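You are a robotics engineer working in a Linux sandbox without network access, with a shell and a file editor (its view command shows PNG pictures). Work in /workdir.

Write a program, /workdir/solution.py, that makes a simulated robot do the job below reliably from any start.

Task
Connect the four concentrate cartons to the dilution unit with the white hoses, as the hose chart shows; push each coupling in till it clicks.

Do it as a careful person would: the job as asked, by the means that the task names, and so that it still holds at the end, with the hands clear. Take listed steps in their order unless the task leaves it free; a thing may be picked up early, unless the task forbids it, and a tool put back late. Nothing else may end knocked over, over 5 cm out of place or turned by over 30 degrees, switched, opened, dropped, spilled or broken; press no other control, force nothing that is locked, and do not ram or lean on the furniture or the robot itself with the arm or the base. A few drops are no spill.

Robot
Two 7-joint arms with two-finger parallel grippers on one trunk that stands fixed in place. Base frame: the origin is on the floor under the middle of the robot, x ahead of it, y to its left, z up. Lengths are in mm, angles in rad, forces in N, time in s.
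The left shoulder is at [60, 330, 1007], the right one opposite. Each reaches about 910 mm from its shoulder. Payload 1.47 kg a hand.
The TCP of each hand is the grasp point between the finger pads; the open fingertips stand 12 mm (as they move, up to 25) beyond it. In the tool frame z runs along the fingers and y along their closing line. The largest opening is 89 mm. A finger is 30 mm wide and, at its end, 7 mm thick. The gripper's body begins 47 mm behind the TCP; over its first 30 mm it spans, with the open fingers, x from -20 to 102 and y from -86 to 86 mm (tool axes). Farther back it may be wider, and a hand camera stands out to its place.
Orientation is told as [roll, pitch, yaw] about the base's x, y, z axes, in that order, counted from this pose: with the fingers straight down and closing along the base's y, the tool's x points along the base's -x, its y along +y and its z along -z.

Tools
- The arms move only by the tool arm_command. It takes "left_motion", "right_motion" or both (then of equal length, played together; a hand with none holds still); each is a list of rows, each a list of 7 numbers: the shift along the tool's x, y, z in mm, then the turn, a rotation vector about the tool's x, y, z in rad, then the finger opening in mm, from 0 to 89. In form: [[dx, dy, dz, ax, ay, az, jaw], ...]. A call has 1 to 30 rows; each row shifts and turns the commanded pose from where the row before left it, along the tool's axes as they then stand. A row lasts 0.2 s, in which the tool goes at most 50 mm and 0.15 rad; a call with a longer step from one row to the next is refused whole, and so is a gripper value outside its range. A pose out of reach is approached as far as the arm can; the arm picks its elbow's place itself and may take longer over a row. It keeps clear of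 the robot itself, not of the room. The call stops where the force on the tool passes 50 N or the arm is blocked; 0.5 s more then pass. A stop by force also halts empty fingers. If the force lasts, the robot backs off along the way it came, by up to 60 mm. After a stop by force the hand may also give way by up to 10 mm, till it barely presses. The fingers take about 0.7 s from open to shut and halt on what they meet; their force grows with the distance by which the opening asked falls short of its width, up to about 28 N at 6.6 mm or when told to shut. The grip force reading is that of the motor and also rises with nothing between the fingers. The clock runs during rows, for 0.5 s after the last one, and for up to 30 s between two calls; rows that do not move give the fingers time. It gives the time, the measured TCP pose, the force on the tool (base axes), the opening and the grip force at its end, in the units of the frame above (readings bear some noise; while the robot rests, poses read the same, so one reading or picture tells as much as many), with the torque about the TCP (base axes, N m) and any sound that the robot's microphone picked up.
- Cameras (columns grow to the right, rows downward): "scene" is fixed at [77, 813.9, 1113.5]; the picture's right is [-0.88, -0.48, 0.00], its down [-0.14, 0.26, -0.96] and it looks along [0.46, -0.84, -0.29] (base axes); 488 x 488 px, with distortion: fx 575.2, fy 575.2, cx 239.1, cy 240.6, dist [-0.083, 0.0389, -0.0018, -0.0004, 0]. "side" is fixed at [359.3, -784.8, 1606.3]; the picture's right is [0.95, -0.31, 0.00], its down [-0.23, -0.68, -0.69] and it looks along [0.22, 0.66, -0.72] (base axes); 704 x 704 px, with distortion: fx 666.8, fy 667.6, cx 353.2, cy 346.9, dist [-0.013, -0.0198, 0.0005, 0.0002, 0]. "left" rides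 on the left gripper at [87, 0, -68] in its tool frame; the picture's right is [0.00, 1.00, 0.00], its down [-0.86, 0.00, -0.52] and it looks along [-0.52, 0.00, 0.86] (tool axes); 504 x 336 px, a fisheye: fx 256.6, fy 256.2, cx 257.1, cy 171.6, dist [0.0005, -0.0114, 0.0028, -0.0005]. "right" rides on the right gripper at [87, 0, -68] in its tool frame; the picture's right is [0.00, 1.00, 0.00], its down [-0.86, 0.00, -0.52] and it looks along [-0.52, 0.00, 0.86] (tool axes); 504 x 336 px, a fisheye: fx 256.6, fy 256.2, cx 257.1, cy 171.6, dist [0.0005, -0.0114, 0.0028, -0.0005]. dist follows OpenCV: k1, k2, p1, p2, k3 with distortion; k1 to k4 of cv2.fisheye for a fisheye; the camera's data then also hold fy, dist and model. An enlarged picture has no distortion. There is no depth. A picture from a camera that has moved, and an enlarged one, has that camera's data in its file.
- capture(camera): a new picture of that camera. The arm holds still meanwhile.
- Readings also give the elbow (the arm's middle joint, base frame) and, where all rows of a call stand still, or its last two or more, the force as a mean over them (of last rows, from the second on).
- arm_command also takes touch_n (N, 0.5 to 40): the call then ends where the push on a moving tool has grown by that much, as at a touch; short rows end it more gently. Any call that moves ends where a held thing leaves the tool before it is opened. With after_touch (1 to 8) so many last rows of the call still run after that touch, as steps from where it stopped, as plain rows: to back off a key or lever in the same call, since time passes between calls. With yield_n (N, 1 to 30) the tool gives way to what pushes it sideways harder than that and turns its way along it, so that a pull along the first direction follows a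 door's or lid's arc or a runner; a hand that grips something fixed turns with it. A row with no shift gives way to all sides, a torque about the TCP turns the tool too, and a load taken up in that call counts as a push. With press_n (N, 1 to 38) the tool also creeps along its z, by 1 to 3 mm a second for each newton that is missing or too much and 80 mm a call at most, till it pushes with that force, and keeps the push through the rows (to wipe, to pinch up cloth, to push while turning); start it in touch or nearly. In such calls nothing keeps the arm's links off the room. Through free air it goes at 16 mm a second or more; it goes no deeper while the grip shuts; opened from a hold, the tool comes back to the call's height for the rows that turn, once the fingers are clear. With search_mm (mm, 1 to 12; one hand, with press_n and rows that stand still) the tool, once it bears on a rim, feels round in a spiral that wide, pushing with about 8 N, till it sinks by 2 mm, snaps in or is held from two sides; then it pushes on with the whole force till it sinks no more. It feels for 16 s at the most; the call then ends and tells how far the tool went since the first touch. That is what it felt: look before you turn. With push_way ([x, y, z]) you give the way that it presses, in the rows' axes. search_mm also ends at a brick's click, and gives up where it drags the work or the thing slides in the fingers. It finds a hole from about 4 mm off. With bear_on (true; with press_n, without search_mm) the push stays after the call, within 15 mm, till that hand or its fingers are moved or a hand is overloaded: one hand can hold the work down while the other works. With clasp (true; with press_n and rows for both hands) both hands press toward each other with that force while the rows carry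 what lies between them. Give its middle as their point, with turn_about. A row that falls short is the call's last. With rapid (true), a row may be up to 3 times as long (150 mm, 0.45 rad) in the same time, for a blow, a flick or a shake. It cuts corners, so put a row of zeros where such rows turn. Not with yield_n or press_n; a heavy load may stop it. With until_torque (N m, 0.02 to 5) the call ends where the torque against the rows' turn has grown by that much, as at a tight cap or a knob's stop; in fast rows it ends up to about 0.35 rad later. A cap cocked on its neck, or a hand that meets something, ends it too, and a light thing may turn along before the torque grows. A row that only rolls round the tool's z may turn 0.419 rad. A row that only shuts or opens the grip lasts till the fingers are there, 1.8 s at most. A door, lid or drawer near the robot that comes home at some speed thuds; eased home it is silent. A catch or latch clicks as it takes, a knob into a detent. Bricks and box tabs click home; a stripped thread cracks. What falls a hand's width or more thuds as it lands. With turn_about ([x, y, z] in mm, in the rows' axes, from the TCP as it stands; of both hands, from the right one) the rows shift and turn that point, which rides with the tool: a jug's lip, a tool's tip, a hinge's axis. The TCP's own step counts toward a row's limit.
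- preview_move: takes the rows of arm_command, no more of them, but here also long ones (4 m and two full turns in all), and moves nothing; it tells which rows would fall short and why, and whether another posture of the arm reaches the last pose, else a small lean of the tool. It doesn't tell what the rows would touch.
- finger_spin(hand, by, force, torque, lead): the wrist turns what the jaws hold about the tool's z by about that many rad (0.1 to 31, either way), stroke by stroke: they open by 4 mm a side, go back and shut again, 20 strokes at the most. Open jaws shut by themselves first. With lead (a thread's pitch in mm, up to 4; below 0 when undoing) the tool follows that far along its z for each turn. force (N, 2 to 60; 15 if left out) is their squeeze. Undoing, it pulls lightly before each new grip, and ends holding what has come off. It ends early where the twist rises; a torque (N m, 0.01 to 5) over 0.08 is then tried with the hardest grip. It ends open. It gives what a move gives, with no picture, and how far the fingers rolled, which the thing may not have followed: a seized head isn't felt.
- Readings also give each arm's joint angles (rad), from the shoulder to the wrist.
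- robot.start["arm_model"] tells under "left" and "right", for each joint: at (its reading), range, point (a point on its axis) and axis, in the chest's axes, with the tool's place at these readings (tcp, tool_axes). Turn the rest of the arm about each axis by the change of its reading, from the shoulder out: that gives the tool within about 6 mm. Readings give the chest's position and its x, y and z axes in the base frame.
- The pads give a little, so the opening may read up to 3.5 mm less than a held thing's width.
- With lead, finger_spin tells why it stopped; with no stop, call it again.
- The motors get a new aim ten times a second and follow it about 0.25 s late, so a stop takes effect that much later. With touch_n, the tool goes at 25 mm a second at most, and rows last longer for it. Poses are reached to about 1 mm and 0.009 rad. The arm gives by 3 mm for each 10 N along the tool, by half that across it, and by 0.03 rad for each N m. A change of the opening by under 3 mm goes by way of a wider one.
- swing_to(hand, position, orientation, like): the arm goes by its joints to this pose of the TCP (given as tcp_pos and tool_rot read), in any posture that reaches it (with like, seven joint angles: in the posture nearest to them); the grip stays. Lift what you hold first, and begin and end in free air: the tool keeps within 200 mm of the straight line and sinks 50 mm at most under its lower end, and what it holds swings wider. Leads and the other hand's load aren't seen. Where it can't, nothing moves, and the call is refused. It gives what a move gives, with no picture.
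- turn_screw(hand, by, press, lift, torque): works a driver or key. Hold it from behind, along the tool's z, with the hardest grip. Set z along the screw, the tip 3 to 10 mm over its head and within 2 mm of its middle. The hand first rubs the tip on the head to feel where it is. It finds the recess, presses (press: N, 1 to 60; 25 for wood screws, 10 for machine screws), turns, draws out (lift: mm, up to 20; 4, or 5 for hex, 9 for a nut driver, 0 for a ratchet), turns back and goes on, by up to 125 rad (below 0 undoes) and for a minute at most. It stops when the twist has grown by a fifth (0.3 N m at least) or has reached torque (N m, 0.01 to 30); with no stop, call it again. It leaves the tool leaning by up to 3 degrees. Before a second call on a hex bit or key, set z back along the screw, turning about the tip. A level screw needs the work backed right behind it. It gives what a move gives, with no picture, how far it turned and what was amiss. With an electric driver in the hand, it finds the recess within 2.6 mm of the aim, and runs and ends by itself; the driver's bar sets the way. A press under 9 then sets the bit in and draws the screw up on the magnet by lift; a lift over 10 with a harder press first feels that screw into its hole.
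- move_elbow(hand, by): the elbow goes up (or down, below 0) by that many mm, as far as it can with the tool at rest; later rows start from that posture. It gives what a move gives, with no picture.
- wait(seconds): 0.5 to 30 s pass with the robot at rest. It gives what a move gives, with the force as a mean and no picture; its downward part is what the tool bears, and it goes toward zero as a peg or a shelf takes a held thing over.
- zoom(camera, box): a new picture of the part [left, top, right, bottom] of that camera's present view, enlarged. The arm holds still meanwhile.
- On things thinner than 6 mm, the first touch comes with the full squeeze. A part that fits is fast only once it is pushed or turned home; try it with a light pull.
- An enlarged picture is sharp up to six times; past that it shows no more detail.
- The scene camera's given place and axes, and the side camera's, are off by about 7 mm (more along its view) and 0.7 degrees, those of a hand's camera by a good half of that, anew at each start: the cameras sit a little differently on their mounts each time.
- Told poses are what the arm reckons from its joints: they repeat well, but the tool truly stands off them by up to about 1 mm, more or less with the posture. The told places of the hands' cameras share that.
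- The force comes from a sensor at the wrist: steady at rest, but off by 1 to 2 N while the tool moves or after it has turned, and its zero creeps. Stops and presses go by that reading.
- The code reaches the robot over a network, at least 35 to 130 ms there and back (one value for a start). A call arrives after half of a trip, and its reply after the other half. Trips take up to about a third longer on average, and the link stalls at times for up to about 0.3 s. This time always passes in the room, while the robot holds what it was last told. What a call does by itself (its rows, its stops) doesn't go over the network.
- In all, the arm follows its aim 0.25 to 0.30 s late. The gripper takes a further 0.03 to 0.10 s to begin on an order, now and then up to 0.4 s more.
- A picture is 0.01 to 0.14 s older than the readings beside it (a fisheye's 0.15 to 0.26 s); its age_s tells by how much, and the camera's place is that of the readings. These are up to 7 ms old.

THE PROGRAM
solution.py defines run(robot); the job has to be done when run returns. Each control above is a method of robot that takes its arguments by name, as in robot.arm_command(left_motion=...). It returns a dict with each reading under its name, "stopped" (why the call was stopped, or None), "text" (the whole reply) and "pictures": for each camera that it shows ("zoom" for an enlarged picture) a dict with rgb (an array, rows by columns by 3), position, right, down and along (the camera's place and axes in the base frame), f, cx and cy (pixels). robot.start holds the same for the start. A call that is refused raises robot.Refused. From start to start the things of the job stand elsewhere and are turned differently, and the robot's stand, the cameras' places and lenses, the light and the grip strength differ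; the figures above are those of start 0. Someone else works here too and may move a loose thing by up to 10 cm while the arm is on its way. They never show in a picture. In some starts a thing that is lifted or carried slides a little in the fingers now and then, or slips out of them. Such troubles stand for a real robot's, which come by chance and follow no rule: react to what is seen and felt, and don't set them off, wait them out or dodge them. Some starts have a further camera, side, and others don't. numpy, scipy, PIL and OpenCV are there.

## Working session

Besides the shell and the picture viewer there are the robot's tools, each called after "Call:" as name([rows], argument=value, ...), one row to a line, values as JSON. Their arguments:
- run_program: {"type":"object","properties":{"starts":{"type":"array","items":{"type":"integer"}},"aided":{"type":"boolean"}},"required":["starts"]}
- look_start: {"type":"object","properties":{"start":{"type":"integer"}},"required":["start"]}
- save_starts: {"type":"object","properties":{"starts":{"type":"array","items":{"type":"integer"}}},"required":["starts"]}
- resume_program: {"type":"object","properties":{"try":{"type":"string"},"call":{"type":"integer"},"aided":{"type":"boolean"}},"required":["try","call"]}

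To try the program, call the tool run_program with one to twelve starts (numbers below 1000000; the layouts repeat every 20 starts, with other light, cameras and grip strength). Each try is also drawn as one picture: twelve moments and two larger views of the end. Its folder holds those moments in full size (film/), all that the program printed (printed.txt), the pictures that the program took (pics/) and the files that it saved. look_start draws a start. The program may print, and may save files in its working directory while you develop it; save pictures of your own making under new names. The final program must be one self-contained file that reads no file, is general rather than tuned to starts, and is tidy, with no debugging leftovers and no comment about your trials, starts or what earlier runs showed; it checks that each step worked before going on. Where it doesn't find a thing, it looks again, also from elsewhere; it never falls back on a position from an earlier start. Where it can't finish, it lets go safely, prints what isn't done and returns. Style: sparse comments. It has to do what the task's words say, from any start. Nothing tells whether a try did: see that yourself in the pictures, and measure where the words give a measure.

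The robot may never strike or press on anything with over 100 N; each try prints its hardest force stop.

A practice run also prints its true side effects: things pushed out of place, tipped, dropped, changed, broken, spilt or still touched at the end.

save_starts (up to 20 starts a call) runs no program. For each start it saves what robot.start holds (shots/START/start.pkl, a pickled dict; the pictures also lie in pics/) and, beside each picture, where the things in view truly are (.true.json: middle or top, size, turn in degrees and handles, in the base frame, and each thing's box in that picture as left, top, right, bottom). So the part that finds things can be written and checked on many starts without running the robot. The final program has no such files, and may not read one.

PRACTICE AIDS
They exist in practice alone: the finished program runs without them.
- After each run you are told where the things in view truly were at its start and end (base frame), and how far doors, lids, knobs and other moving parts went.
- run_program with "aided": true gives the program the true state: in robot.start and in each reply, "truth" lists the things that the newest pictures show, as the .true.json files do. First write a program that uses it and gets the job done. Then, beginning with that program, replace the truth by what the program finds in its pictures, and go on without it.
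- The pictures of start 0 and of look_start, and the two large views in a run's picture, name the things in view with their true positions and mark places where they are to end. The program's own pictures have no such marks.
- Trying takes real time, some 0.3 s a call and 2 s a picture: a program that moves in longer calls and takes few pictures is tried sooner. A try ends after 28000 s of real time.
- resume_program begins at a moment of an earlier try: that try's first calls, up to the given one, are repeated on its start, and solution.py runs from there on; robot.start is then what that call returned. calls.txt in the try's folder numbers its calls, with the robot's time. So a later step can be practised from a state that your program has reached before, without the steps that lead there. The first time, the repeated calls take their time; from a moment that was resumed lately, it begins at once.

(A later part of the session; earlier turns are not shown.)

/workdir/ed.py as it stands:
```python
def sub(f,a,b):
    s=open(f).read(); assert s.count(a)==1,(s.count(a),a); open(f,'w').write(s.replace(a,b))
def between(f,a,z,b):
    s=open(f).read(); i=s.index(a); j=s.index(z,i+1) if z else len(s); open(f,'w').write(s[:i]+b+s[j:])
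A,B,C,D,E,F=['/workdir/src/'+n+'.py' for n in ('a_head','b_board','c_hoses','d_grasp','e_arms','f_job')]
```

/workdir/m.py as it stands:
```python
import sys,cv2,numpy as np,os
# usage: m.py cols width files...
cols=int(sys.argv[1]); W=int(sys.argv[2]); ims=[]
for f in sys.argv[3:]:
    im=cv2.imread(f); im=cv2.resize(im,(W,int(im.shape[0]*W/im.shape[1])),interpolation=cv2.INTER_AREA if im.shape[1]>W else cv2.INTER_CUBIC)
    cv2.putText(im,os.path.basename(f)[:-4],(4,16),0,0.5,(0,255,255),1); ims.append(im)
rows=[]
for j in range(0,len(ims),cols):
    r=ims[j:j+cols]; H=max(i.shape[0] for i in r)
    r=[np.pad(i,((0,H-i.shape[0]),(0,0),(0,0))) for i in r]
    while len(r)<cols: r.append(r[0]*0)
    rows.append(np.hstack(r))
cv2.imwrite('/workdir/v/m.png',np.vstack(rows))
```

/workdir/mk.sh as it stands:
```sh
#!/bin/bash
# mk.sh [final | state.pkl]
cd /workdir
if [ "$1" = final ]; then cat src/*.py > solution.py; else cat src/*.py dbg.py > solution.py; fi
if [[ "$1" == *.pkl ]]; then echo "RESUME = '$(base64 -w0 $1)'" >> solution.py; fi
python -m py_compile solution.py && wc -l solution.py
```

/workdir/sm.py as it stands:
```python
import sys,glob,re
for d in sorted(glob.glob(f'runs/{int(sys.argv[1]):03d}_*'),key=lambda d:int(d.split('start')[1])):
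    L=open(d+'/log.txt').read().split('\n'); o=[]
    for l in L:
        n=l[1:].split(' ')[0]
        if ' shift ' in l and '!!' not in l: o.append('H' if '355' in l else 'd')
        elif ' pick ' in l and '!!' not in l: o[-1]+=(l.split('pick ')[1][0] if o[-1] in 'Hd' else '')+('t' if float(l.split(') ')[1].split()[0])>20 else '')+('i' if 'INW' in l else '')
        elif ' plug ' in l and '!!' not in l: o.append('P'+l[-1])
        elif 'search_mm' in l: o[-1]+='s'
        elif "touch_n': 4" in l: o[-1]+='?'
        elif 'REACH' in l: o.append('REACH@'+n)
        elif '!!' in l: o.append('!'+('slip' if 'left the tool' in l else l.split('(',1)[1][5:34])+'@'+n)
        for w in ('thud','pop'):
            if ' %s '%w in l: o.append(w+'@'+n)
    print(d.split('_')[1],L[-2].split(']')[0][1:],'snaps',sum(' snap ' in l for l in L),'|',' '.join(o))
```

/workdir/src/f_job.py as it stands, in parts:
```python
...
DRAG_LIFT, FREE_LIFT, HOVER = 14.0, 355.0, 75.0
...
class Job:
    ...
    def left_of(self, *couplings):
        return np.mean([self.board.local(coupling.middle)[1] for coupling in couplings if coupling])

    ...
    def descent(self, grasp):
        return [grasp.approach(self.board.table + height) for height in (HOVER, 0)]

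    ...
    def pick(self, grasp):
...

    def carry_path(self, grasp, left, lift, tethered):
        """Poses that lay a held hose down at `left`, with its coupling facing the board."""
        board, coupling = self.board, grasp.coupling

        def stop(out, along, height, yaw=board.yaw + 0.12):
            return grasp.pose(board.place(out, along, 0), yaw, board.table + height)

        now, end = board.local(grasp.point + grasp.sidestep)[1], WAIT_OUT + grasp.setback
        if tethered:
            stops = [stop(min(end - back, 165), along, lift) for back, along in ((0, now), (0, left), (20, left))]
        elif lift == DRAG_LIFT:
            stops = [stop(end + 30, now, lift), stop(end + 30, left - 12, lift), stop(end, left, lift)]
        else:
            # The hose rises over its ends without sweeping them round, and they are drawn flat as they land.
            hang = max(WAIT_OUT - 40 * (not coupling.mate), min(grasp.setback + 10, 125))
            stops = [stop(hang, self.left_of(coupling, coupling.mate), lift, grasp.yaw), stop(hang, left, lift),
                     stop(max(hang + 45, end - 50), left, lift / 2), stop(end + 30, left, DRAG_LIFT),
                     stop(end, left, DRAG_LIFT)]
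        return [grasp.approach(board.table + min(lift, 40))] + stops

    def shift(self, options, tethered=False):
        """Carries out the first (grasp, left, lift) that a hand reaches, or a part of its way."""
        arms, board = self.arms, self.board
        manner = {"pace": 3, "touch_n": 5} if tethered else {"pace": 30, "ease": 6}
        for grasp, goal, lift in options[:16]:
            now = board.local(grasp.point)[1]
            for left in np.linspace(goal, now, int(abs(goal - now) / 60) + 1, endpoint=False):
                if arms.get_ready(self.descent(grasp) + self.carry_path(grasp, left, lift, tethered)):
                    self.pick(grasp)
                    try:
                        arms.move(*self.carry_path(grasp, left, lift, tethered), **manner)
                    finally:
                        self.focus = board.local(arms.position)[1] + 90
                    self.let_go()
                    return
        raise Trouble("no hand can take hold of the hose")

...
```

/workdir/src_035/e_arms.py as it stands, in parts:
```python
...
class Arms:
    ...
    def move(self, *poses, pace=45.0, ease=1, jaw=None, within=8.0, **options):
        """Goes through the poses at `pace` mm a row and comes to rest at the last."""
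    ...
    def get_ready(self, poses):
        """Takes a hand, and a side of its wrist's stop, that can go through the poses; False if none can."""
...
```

```bash
cd /workdir && cp -r src src_036 && cat > t.py <<'EOF'
from ed import *
sub(F, '''    def carry_path(self, grasp, left, lift, tethered):
        """Poses that lay a held hose down at `left`, with its coupling facing the board."""
''', '''    def carry_path(self, grasp, left, lift, tethered, nearer):
        """Poses that lay a held hose down at `left`, facing the board; it hangs `nearer` the robot on the way."""
''')
sub(F, '''            stops = [stop(hang, self.left_of(coupling, coupling.mate), lift, grasp.yaw), stop(hang, left, lift),
                     stop(max(hang + 45, end - 50), left, lift / 2), stop(end + 30, left, DRAG_LIFT),
                     stop(end, left, DRAG_LIFT)]
''', '''            land = hang + min(nearer, 30)
            stops = [stop(hang + nearer, self.left_of(coupling, coupling.mate), lift, grasp.yaw),
                     stop(land, left, lift), stop(max(land + 45, end - 50), left, lift / 2),
                     stop(end + 30, left, DRAG_LIFT), stop(end, left, DRAG_LIFT)]
''')
sub(F, '''            for left in np.linspace(goal, now, int(abs(goal - now) / 60) + 1, endpoint=False):
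                if arms.get_ready(self.descent(grasp) + self.carry_path(grasp, left, lift, tethered)):
                    self.pick(grasp)
                    try:
                        arms.move(*self.carry_path(grasp, left, lift, tethered), **manner)
''', '''            lefts = np.linspace(goal, now, int(abs(goal - now) / 60) + 1, endpoint=False)
            for nearer, left in itertools.product((0, 55, 110) if lift == FREE_LIFT else (0,), lefts):
                if arms.get_ready(self.descent(grasp) + self.carry_path(grasp, left, lift, tethered, nearer)):
                    self.pick(grasp)
                    try:
                        arms.move(*self.carry_path(grasp, left, lift, tethered, nearer), **manner)
''')
EOF
python t.py && ./mk.sh runs/036_start45/state_247.pkl && python m.py 3 540 runs/036_start45/sv_144.png runs/036_start45/sv_156.png runs/036_start45/sv_252.png
```

```text
1376 solution.py
```

View /workdir/v/m.png

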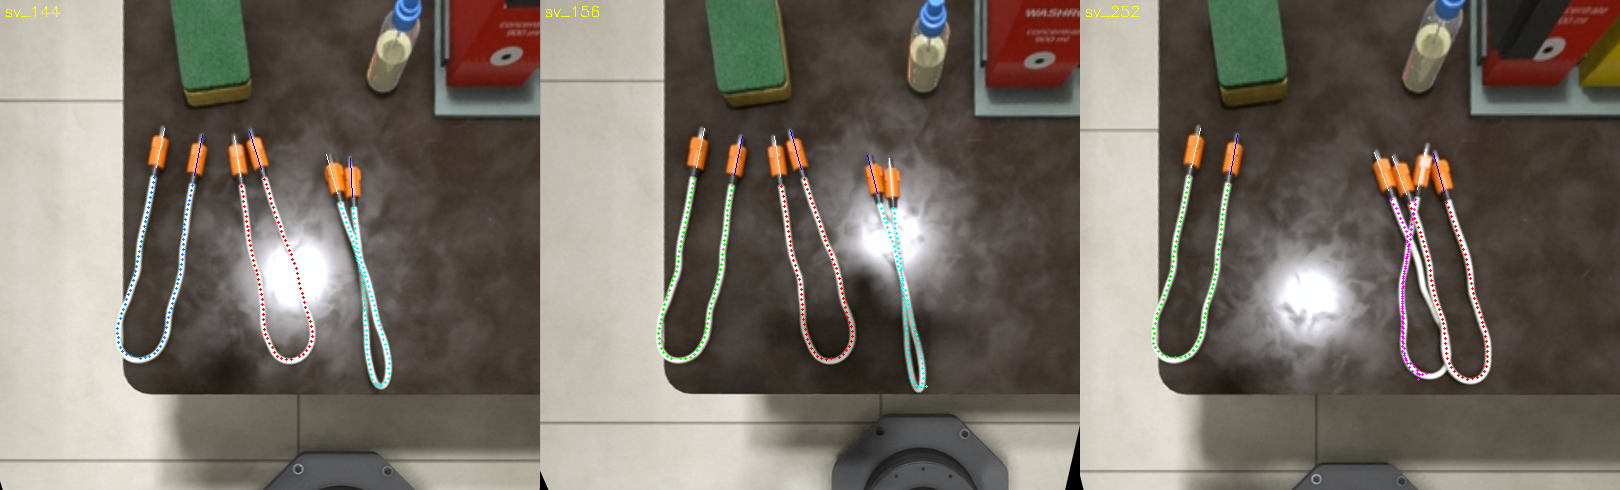

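Call:
resume_program(try="036_start45", call=247)

```text
start 45: the program ran to its end; ended at 862 s after 296 calls; force stops 0; side effects: none; picture: runs/037_start45/film.png
truly, at the start (base frame, mm): white suction hose middle [520.0, 278.0, 734.0]; orange hose coupling middle [641.0, 274.0, 737.0], turned -101.0 degrees; orange hose coupling middle [634.0, 236.0, 737.0], turned -101.0 degrees; white suction hose middle [520.0, 159.0, 738.0]; orange hose coupling middle [634.0, 196.0, 738.0], turned -79.0 degrees; orange hose coupling middle [635.0, 188.0, 753.0], turned -68.0 degrees; white suction hose middle [593.0, 154.0, 734.0]; orange hose coupling middle [717.0, 153.0, 737.0], turned -99.0 degrees; orange hose coupling middle [704.0, 113.0, 737.0], turned -96.0 degrees; white suction hose middle [493.0, 29.0, 734.0]; orange hose coupling middle [614.0, 42.0, 737.0], turned -93.0 degrees; orange hose coupling middle [612.0, 3.0, 737.0], turned -93.0 degrees
truly, at the end (base frame, mm): white suction hose middle [591.0, -167.0, 773.0]; orange hose coupling middle [694.0, -48.0, 786.0], turned -90.0 degrees; orange hose coupling middle [694.0, -284.0, 786.0], turned -90.0 degrees; white suction hose middle [586.0, -239.0, 768.0]; orange hose coupling middle [694.0, -336.0, 785.0], turned 89.0 degrees; orange hose coupling middle [694.0, -144.0, 786.0], turned 91.0 degrees; white suction hose middle [595.0, -354.0, 767.0]; orange hose coupling middle [694.0, -476.0, 786.0], turned 89.0 degrees; orange hose coupling middle [694.0, -232.0, 786.0], turned 91.0 degrees; white suction hose middle [585.0, -481.0, 761.0]; orange hose coupling middle [694.0, -388.0, 786.0], turned -89.0 degrees; orange hose coupling middle [693.0, -572.0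, 786.0], turned -91.0 degrees
truly, parts that move: blue spray button slides from 0 (shut) to 5 (open) mm: -0 at the start, -0 to -0 on the way, -0 at the end; dip tube of the white head turns from -32 (shut) to 32 (open) degrees: -0.1 at the start, -0.1 to -0.1 on the way, -0.1 at the end; white spray button slides from 0 (shut) to 5 (open) mm: -0 at the start, -0 to -0 on the way, -0 at the end; dip tube of the blue head turns from -32 (shut) to 32 (open) degrees: -0.1 at the start, -0.1 to -0.1 on the way, -0.1 at the end
plugged 8
```

```bash
cd /workdir && python sm.py 037 | cut -c1-400; grep -v "cmd " runs/037_start45/log.txt | cut -c1-200 | head -60
```

```text
start45 296 862s snaps 6 | Hrt drt Hrt drt P2 P6 Hlt drt P1s P4 dl P0 P3s
[1 409s] STEP (2,) [5, 7]
[6 413s]   survey l 430 (88,339,15° 0.81 R) (85,359,-10° 0.70 L) (90,378,20° 0.74 L) (86,397,22° 0.76 R) (71,546,-12° 0.82 R) (63,585,-11° 0.83 L)
[6 413s]   shift [(30, 355.0)]
[8 421s]   pick r (88,339,15° 0.81 R) 135.5 [6.5 6.5] ss0 
[11 426s]     aim [-0.1  0.5  0. ] 0.0
[16 433s]     shut 4.7
[16 433s]     held 4.7 [217.6 302.9  26.2]
[18 443s]   let_go [220.8  30.8  38.2] 5.2
[22 448s] STEP (2,) [5, 7]
[28 454s]   survey r 121 (89,21,-21° 0.73 L) (86,42,6° 0.84 R) (85,360,-4° 0.81 L) (89,397,21° 0.86 R)
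[28 454s]   shift [(140, 14.0)]
[29 454s]   pick r (89,21,-21° 0.73 L) 105.5 [4.7 6.5] ss0 
[32 460s]     aim [0. 0. 0.] 0.0
[37 468s]     shut 5.2
[37 468s]     held 5.2 [188.2  57.4  26.1]
[38 471s]   let_go [190.7 139.7  38.5] 5.2
[42 476s] STEP (2,) [5, 7]
[47 480s]   survey r 120 (86,155,5° 0.77 L) (94,173,33° 0.86 R) (85,360,-3° 0.84 L) (89,397,20° 0.88 R)
[47 480s]   shift [(30, 355.0)]
[48 480s]   pick r (94,173,33° 0.86 R) 135.5 [6.5 6.5] ss0 
[51 488s]     aim [0. 0. 0.] 0.0
[56 496s]     shut 4.7
[56 496s]     held 4.7 [210.1 104.3  26.4]
[58 505s]   let_go [221.3  30.3  39.1] 4.7
[62 510s] STEP (2,) [5, 7]
[68 516s]   survey r 120 (88,27,-2° 0.79 R) (86,44,-9° 0.78 L) (85,360,-4° 0.82 L) (89,397,21° 0.86 R)
[68 516s]   shift [(140, 14.0)]
[69 516s]   pick r (86,44,-9° 0.78 L) 45.5 [4.1 6.5] ss0 
[72 523s]     aim [-0.1 -0.5  0. ] 0.0
[77 531s]     shut 4.7
[77 531s]     held 4.7 [131.2  51.8  26.3]
[78 534s]   let_go [130.6 139.   38.9] 4.7
[82 539s] STEP (2,) [5, 7]
[87 543s]   survey r 120 (97,25,-21° 0.83 R) (85,147,10° 0.82 L) (85,360,-4° 0.81 L) (89,397,21° 0.85 R)
[88 543s]   plug 2
[88 543s]   pick r (85,147,10° 0.82 L) 8.0 [6.5 6.5] ss0 
[91 549s]     aim [-1.  -0.5  0. ] 0.2
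[96 556s]     shut 14.8
[96 556s]     held 14.8 [ 97.9 144.7  28.5]
[99 560s]     ring 0.3
[99 560s]     pitch 0.03
[100 562s]     touching [37.9 78.3 76. ]
[105 570s] STEP (2, 6) [2, 5, 7]
[110 574s]   survey r 58 (49,-1,-27° 0.83 ?)
[111 574s]   plug 6
[111 574s]   pick r (49,-1,-27° 0.83 ?) 8.0 [6.5 6.5] ss0 
[114 579s]     aim [-0.  -1.2 -0. ] -1.6
[119 586s]     shut 14.8
[119 586s]     held 14.8 [59.8  3.5 28.3]
[122 591s]     ring 0.1
[122 591s]     pitch 0.11
[123 593s]     touching [  35.8 -165.9   76.7]
[128 602s] STEP (1,) [2, 5, 6, 7]
[135 612s]   survey l 440 (85,358,-8° 0.77 L) (89,397,22° 0.81 R) (71,546,-11° 0.79 R) (64,585,-11° 0.79 L)
[135 612s]   shift [(118, 355.0)]
[136 612s]   pick l (89,397,22° 0.81 R) 135.5 [6.5 5.7] ss0 
[139 619s]     aim [-0.2  0.5  0. ] 0.0
[144 626s]     shut 4.7
[144 626s]     held 4.7 [214.4 347.2  26.4]
[146 634s]   let_go [220.1 290.8  38.8] 4.7
```

```bash
cd /workdir && cat src/b_board.py src/c_hoses.py
```

```text
# ---------------------------------------------------------------- board and chart

@dataclass
class Board:
    """The sockets' face: its middle at table height and the way that couplings go in."""
    foot: np.ndarray
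    yaw: float

    @property
    def inward(self):
        return heading(self.yaw)

    @property
    def table(self):
        return self.foot[2]

    def place(self, out, left, height):
        out, left, height = (np.asarray(v, float)[..., None] for v in (out, left, height))
        return self.foot - out * self.inward + left * leftward(self.yaw) + height * UP

    def local(self, points):
        return (points - self.foot) @ np.array([-self.inward, leftward(self.yaw), UP]).T

    def socket(self, index):
        return self.place(0, SOCKETS[index], SOCKET_HEIGHT)


def ring_candidates(view):
    """Pixels that are dark, with a bright ring round them and dark again outside."""
    pale = np.log(blur(view.rgb.min(axis=2).astype(np.float32), 0.5) + 12)
    best = np.zeros_like(pale)
    size = pale.shape[::-1]

    def around(radius, squash):
        return np.array([cv2.warpAffine(pale, np.float32([[1, 0, radius * np.cos(a)],
                                                          [0, 1, radius * squash * np.sin(a)]]), size)
                         for a in np.arange(12) * np.pi / 6])

    for radius, squash in itertools.product((2.8, 3.5, 4.5, 6.0, 8.0), (0.65, 0.9)):
        ring = around(radius, squash).min(axis=0)
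        outside = np.sort(around(2.1 * radius, squash), axis=0)[-3]
        best = np.maximum(best, ring - np.maximum(pale, outside))
    rows, cols = np.nonzero((best == cv2.dilate(best, disc(5))) & (best > 0.12))
    order = np.argsort(-best[rows, cols])[:20]
    return np.stack([cols[order], rows[order]], axis=1).astype(float)


def find_board(view):
    """Matches the level row of sockets to the rings in a picture; None if it isn't there."""
    pixels = ring_candidates(view)
    rays = view.rays(pixels)
    slopes = [ray / -ray[2] for ray in rays if ray[2] < -0.15]
    best, best_score = None, 4.5
    for a, b in itertools.permutations(slopes, 2):
        yaw = np.arctan2(b[0] - a[0], a[1] - b[1])
        if abs(yaw) > 0.8:
            continue
        for i, j in itertools.combinations(range(8), 2):
            drop = (SOCKETS[i] - SOCKETS[j]) / np.linalg.norm(a - b)
            if j - i < 4 or not 60 < drop < 650:
                continue
            board = Board(view.position + drop * a - SOCKETS[i] * leftward(yaw) - SOCKET_HEIGHT * UP, yaw)
            misses = cKDTree(pixels).query(view.project(board.socket(slice(None))))[0]
            score = np.exp(-(misses / 3.5) ** 2).sum()
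            if score > best_score:
                best, best_score = board, score
    return best


def spot_rings(view, board, slack, likeness=0.85):
    """The pixel of each free socket that shows within `slack` mm of where it is expected."""
    step = 0.5
    span = np.arange(-15, 15.1, step)
    radius = np.hypot(*np.meshgrid(span, span))
    pattern = blur(((radius > HOLE_RADIUS) & (radius < RING_RADIUS)).astype(np.float32), 1.2)
    across, upward = np.meshgrid(*[np.arange(-15 - slack, 15.1 + slack, step)] * 2)
    found = {}
    for index, left in enumerate(SOCKETS):
        sight = unit(board.socket(index) - view.position)
        if not view.sees(board.socket(index), 12) or sight @ board.inward < 0.45:
            continue
        patch = view.sample(board.place(0, left + across, SOCKET_HEIGHT + upward)).min(axis=2)
        match = cv2.matchTemplate(patch, pattern, cv2.TM_CCOEFF_NORMED)
        row, col = np.unravel_index(match.argmax(), match.shape)
        if match.max() < likeness or min(row, col) < 1 or max(row, col) > len(match) - 2:
            continue
        shift = [step * (at + 0.5 * (a - c) / (a - 2 * b + c)) - slack for at, (a, b, c) in
                 ((col, match[row, col - 1:col + 2]), (row, match[row - 1:row + 2, col]))]
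        found[index] = view.project(board.place(0, left + shift[0], SOCKET_HEIGHT + shift[1]))
    return found


def fit_mount(sightings, board, trust):
    """Fits a camera's mount to (picture, rings) pairs; `trust` holds the board's x, y, z and yaw."""
    spread = np.array([4.0, 4.0, 6.0, 0.008, 0.008, 0.008])

    def misses(x):
        guess = Board(x[6:9], x[9])
        parts = [(View(picture, x[:6]).project(guess.socket(list(rings))) - list(rings.values())).ravel()
                 for picture, rings in sightings if rings]
        return np.concatenate(parts + [np.r_[0.4 / spread, trust] * (x - first)])

    first = np.r_[np.zeros(6), board.foot, board.yaw]
    fit = least_squares(misses, first, loss="soft_l1", f_scale=0.5, x_scale=np.r_[spread, 4, 4, 4, 0.01])
    return fit.x[:6], Board(fit.x[6:9], fit.x[9]), np.sqrt(np.mean(fit.fun ** 2))


def white_gain(view, board, rings):
    """Channel gains that make the inlets' white rings grey."""
    turn = np.linspace(0, 2 * np.pi, 24)
    circle = 8 * (np.cos(turn)[:, None] * leftward(board.yaw) + np.sin(turn)[:, None] * UP)
    middles = view.on_plane(list(rings.values()), board.foot, board.inward)
    white = np.median(view.sample(middles[:, None] + circle), axis=(0, 1))
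    return white[0] / white


def hue_and_saturation(rgb):
    hsv = cv2.cvtColor(rgb.astype(np.float32), cv2.COLOR_RGB2HSV)
    return np.radians(hsv[..., 0]), hsv[..., 1] * hsv[..., 2] / (hsv[..., 2] + 12)


def read_chart(view, board):
    """(carton, inlet) pairs: the chart's coloured tabs stand in a row over the inlets' letters."""
    across, height = np.meshgrid(np.arange(-25, 26, 2.0), np.arange(70, 140, 2.0))
    colours = [np.median(view.sample(board.place(0, SOCKETS[i] + across, height)), axis=(0, 1)) for i in CARTONS]
    carton_hues = hue_and_saturation(np.array([colours]))[0][0]
    across, height = np.meshgrid(np.arange(450, -450, -1.5), np.arange(165, 420, 1.5))
    hue, saturation = hue_and_saturation(view.sample(board.place(-90, across, height)))
    offs = np.abs(wrap(hue[..., None] - carton_hues))
    blobs = []
    for k in range(4):
        mask = (saturation > 0.4) & (offs.argmin(axis=2) == k) & (offs[..., k] < 0.45)
        mask = cv2.morphologyEx(mask.astype(np.uint8), cv2.MORPH_CLOSE, disc(4))
        _, _, stats, middles = cv2.connectedComponentsWithStats(mask)
        largest = 1 + np.argsort(-stats[1:, 4])[:5]
        blobs.append([np.r_[middles[i], stats[i, 2]] for i in largest if stats[i, 4] > 80])
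    best, least = None, 0.35
    for tabs in map(np.array, itertools.product(*blobs)):
        order = np.argsort(tabs[:, 0])
        gaps = np.diff(tabs[order, :2], axis=0)
        pitch = gaps[:, 0].mean() + 1e-6
        uneven = max(np.abs(gaps - gaps.mean(axis=0)).max(), np.abs(tabs[:, 2] - 0.92 * pitch).max()) / pitch
        if uneven < least:
            best, least = [(CARTONS[k], inlet) for k, inlet in zip(order, INLETS)], uneven
    return best


# ---------------------------------------------------------------- couplings and hoses

@dataclass(eq=False)
class Coupling:
    """A loose coupling; `leg` runs from its relief along the hose to the middle of the bend."""
    middle: np.ndarray
    yaw: float
    score: float
    leg: np.ndarray = None
    mate: "Coupling" = None
    is_right: bool = None

    def along(self, distance):
        return self.middle + np.asarray(distance, float)[..., None] * heading(self.yaw)


def coupling_scores(view, middles, yaws):
    """How well a level coupling at each pose explains the picture, from 0 to about 1."""
    axes = np.stack([np.cos(yaws), np.sin(yaws), np.zeros_like(yaws)], axis=-1)
    sight = unit(middles - view.position)
    sideways = unit(np.cross(axes, sight))
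    cosine = np.sum(axes * sight, axis=-1, keepdims=True)
    slant = cosine / np.sqrt(1 - cosine ** 2)

    def read(layer, along, across):
        along = np.broadcast_to(along, (len(middles), np.shape(along)[-1]))
        points = (middles[:, None, None] + along[:, :, None, None] * axes[:, None, None]
                  + np.array(across, float)[:, None] * sideways[:, None, None])
        return view.read(layer, points).mean(axis=(1, 2))

    # Seen at a slant, the rim of a round part covers what lies beyond it.
    front = BODY_FRONT + 5.7 * np.abs(slant)
    rear = BODY_REAR + np.where(slant > 0, 5.0, 7.0) * slant
    joint = RELIEF_END + np.where(slant > 0, 2.6, 3.7) * slant
    flank, stub = np.arange(-12.0, 4, 3), np.arange(-41.0, -30, 2.5)
    body = read(view.orange, np.arange(-10.0, 10, 3), [-4.5, 0, 4.5])
    sides = read(view.orange, flank, [-6.2, 6.2]) - read(view.orange, flank, [-8.8, 8.8])
    ends = (read(view.orange, front - [0.6, 1.8], [-4, 4]) - read(view.orange, front + [0.6, 1.8], [-4, 4])
            + read(view.orange, rear + [0.6, 1.8], [0]) - read(view.orange, rear - [0.6, 1.8], [0]))
    relief = read(view.pale, joint - [0.7, 2, 4], [-1, 1]) - read(view.pale, joint + [0.7, 2, 4], [-2, 0, 2])
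    hose = read(view.pale, stub, [-1.2, 1.2]) - read(view.pale, stub, [-4.5, 4.5])
    return body * (0.2 + 0.2 * sides + 0.1 * ends + 0.25 * np.tanh(relief) + 0.15 * np.tanh(1.5 * hose))


def settle_coupling(view, middle, yaw):
    offsets = np.array(list(itertools.product(range(-2, 3), repeat=3)), float)
    for size in (0.8, 0.3):
        middles, yaws = middle + size * offsets * [1, 1, 0], yaw + 0.05 * size * offsets[:, 2]
        scores = coupling_scores(view, middles, yaws)
        middle, yaw = middles[scores.argmax()], yaws[scores.argmax()]
    weights = np.exp((scores - scores.max()) / 0.004)
    return Coupling(np.average(middles, 0, weights), wrap(np.average(yaws, 0, weights)), scores.max())


def level_grid(low, high, z, step):
    x, y = np.meshgrid(np.arange(low[0], high[0], step), np.arange(low[1], high[1], step), indexing="ij")
    return np.stack([x, y, np.full_like(x, z)], axis=-1)


def orange_places(view, board, low, high):
    """Places between the corners `low` and `high` where a small orange thing lies on the table."""
    grid = level_grid(low, high, board.table + BODY_RADIUS, 1.5)
    core = ndimage.binary_erosion((view.read(view.orange, grid) > 0.3) & view.sees(grid), iterations=2)
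    local = board.local(grid)
    points = grid[core & ((local[..., 0] > 4) | (np.abs(local[..., 1]) > BOARD_HALF))]
    labels, count = ndimage.label(view.orange > 0.3)
    blob = ndimage.map_coordinates(labels, view.project(points).T[::-1], order=0)
    return points[np.bincount(blob, minlength=count + 1)[blob] < 900]


def find_couplings(view, board, low, high):
    points = orange_places(view, board, low, high)
    if not len(points):
        return []
    turns = np.arange(48) * np.pi / 24
    scores = np.array([coupling_scores(view, points, np.full(len(points), yaw)) for yaw in turns])
    yaws, scores = turns[scores.argmax(axis=0)], scores.max(axis=0)
    found = []
    while scores.max() > 0.45:
        best = scores.argmax()
        coupling = settle_coupling(view, points[best], yaws[best])
        scores[best] = 0
        scores[cKDTree(coupling.along(np.arange(-14, 13, 2))).query(points)[0] < 10] = 0
        if coupling.score > 0.55:
            found.append(coupling)
    return found


def hose_evidence(view, board, low, high):
    """A function that tells, from 0 to 1, how much places on the table look like a hose's middle."""
    pale = view.read(view.pale, level_grid(low, high, board.table + 4, 1.0))
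    thin = ramp(cv2.morphologyEx(pale, cv2.MORPH_TOPHAT, disc(7)), 0.05, 0.5)

    def evidence(points, directions):
        normal = np.stack([-np.sin(directions), np.cos(directions)], axis=-1)

        def at(layer, offset):
            return ndimage.map_coordinates(layer, (points + offset * normal - low[:2]).T, order=1, mode="nearest")

        middle = at(pale, 0)
        ridge = middle - np.maximum(np.minimum(at(pale, 2.6), at(pale, 4)), np.minimum(at(pale, -2.6), at(pale, -4)))
        groove = np.minimum(at(pale, 5), at(pale, -5)) - 0.5 * (at(pale, 1.5) + at(pale, -1.5))
        lit = ramp(middle, 4.0, 4.4)
        return 0.5 * at(thin, 0) + 0.5 * np.tanh(np.maximum(ridge, 0) / 0.15) + 0.3 * lit * ramp(groove, 0.02, 0.15)

    return evidence


def follow_leg(coupling, evidence, taken=np.zeros((0, 2)), step=5.0):
    """Beam search along half a hose; returns the best paths, their last directions and scores."""
    count = int(round(HOSE_LENGTH / 2 / step))
    turns = np.linspace(-0.5, 0.5, 15)
    paths = coupling.along([RELIEF_END])[None, :, :2]
    directions, scores = np.array([coupling.yaw + np.pi]), np.zeros(1)
    for i in range(count):
        usual, spread = (0.2, 0.45) if i >= count - 7 else (0.0, 0.25)
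        parents = np.repeat(np.arange(len(paths)), len(turns))
        turn = np.tile(turns, len(paths))
        directions = directions[parents] + turn
        stride = step * np.stack([np.cos(directions), np.sin(directions)], axis=-1)
        ends = paths[parents, -1] + stride
        share = np.where(cKDTree(taken).query(ends)[0] < 3.7, 0.15, 0.5)
        scores = (scores[parents] - ((np.abs(turn) - usual) / spread) ** 2
                  + share * (evidence(ends, directions) + evidence(ends - stride / 2, directions)))
        order = np.argsort(-scores)
        cells = np.round(np.c_[ends / 1.5, directions / 0.12][order]).astype(np.int64) @ [1, 4096, 4096 ** 2]
        keep = order[np.sort(np.unique(cells, return_index=True)[1])[:600]]
        paths = np.concatenate([paths[parents[keep]], ends[keep, None]], axis=1)
        directions, scores = directions[keep], scores[keep]
    return paths, directions, scores / count


def follow_legs(couplings, evidence):
    """Of two legs that run along one strand, the one with the better other way has to take that."""
    beams = [follow_leg(coupling, evidence) for coupling in couplings]
    for pair in itertools.combinations(range(len(beams)), 2):
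        paths = [beams[i][0][0] for i in pair]
        if np.sum(cKDTree(paths[0]).query(paths[1])[0] < 3) > 7:
            detours = {i: follow_leg(couplings[i], evidence, taken[:-6]) for i, taken in zip(pair, paths[::-1])}
            loser = max(pair, key=lambda i: detours[i][2][0] - beams[i][2][0])
            beams[loser] = detours[loser]
    return beams


def best_pairing(free, worth):
    """The disjoint pairs among the indices `free` with the largest total worth."""
    if len(free) < 2:
        return 0.0, []
    options = [best_pairing(free[1:], worth)]
    for other in free[1:]:
        if (free[0], other) in worth:
            total, pairs = best_pairing([i for i in free[1:] if i != other], worth)
            options.append((total + worth[free[0], other], pairs + [(free[0], other)]))
    return max(options, key=lambda option: option[0])


def trace_hoses(view, board, couplings, low, high):
    """Gives each coupling its leg and, where two legs meet in a bend, its mate and its side of that bend."""
    beams = follow_legs(couplings, hose_evidence(view, board, low - 60, high + 60))
    worth, choice = {}, {}
    for i, j in itertools.combinations(range(len(couplings)), 2):
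        (paths_a, ways_a, scores_a), (paths_b, ways_b, scores_b) = beams[i], beams[j]
        gap = np.linalg.norm(paths_a[:, None, -1] - paths_b[None, :, -1], axis=-1)
        kink = np.abs(wrap(ways_a[:, None] - ways_b + np.pi))
        joined = (scores_a[:, None] + scores_b) / 2 - 0.013 * ((gap / 5) ** 2 + (kink / 0.5) ** 2)
        if joined.max() > 0.45:
            worth[i, j], choice[i, j] = joined.max(), np.unravel_index(joined.argmax(), joined.shape)
    picks = {}
    for i, j in best_pairing(list(range(len(couplings))), worth)[1]:
        couplings[i].mate, couplings[j].mate = couplings[j], couplings[i]
        picks[i], picks[j] = choice[i, j]
    for i, coupling in enumerate(couplings):
        path = beams[i][0][picks.get(i, 0)]
        coupling.leg = np.c_[path, np.full(len(path), board.table + HOSE_RADIUS)]
    for coupling in couplings:
        if coupling.mate:
            own, other = coupling.leg[-10] - coupling.leg[-1], coupling.mate.leg[-10] - coupling.leg[-1]
            coupling.is_right = bool(np.cross(own, other)[2] > 0)


def held_pitch(view, middle, yaw):
    """How far the nose of a held coupling has tipped up, judged from how long the coupling looks."""
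    along = np.arange(-50, 70, 0.5)
    grid = middle + along[:, None, None] * heading(yaw) + np.arange(-14, 15)[:, None] * leftward(yaw)
    column = 7 + np.convolve(np.sum(view.read(view.orange, grid) > 0.4, axis=0), np.ones(15), "valid").argmax()
    line, strip = grid[:, column], grid[:, column - 1:column + 2]
    runs, count = ndimage.label((view.read(view.orange, strip).mean(axis=1) > 0.4) & (along > 5))
    if not count:
        return 0.0
    front = np.flatnonzero(runs == np.bincount(runs)[1:].argmax() + 1)[-1]
    red = np.log(view.sample(strip)[..., 0].mean(axis=1) + 10)
    darkening = sum(size * ndimage.gaussian_filter1d(red, size, order=1) for size in (2, 6))
    rays = unit(line[[np.argmin(darkening * (np.abs(along + 28) < 12)), front]] - view.position)
    pitches = np.linspace(-0.5, 0.8, 131)[:, None]
    axes = np.cos(pitches) * heading(yaw) + np.sin(pitches) * UP
    normals = np.cross(axes, leftward(yaw))
    ranges = (normals @ (middle - view.position)[:, None] + [RELIEF_RADIUS, LATCH_TOP]) / (normals @ rays.T)
    lengths = np.diff(ranges * (axes @ rays.T))
    return float(pitches[np.abs(lengths - (BODY_FRONT - RELIEF_END)).argmin(), 0])
```

```bash
cd /workdir && ./mk.sh
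```

```text
1375 solution.py
```

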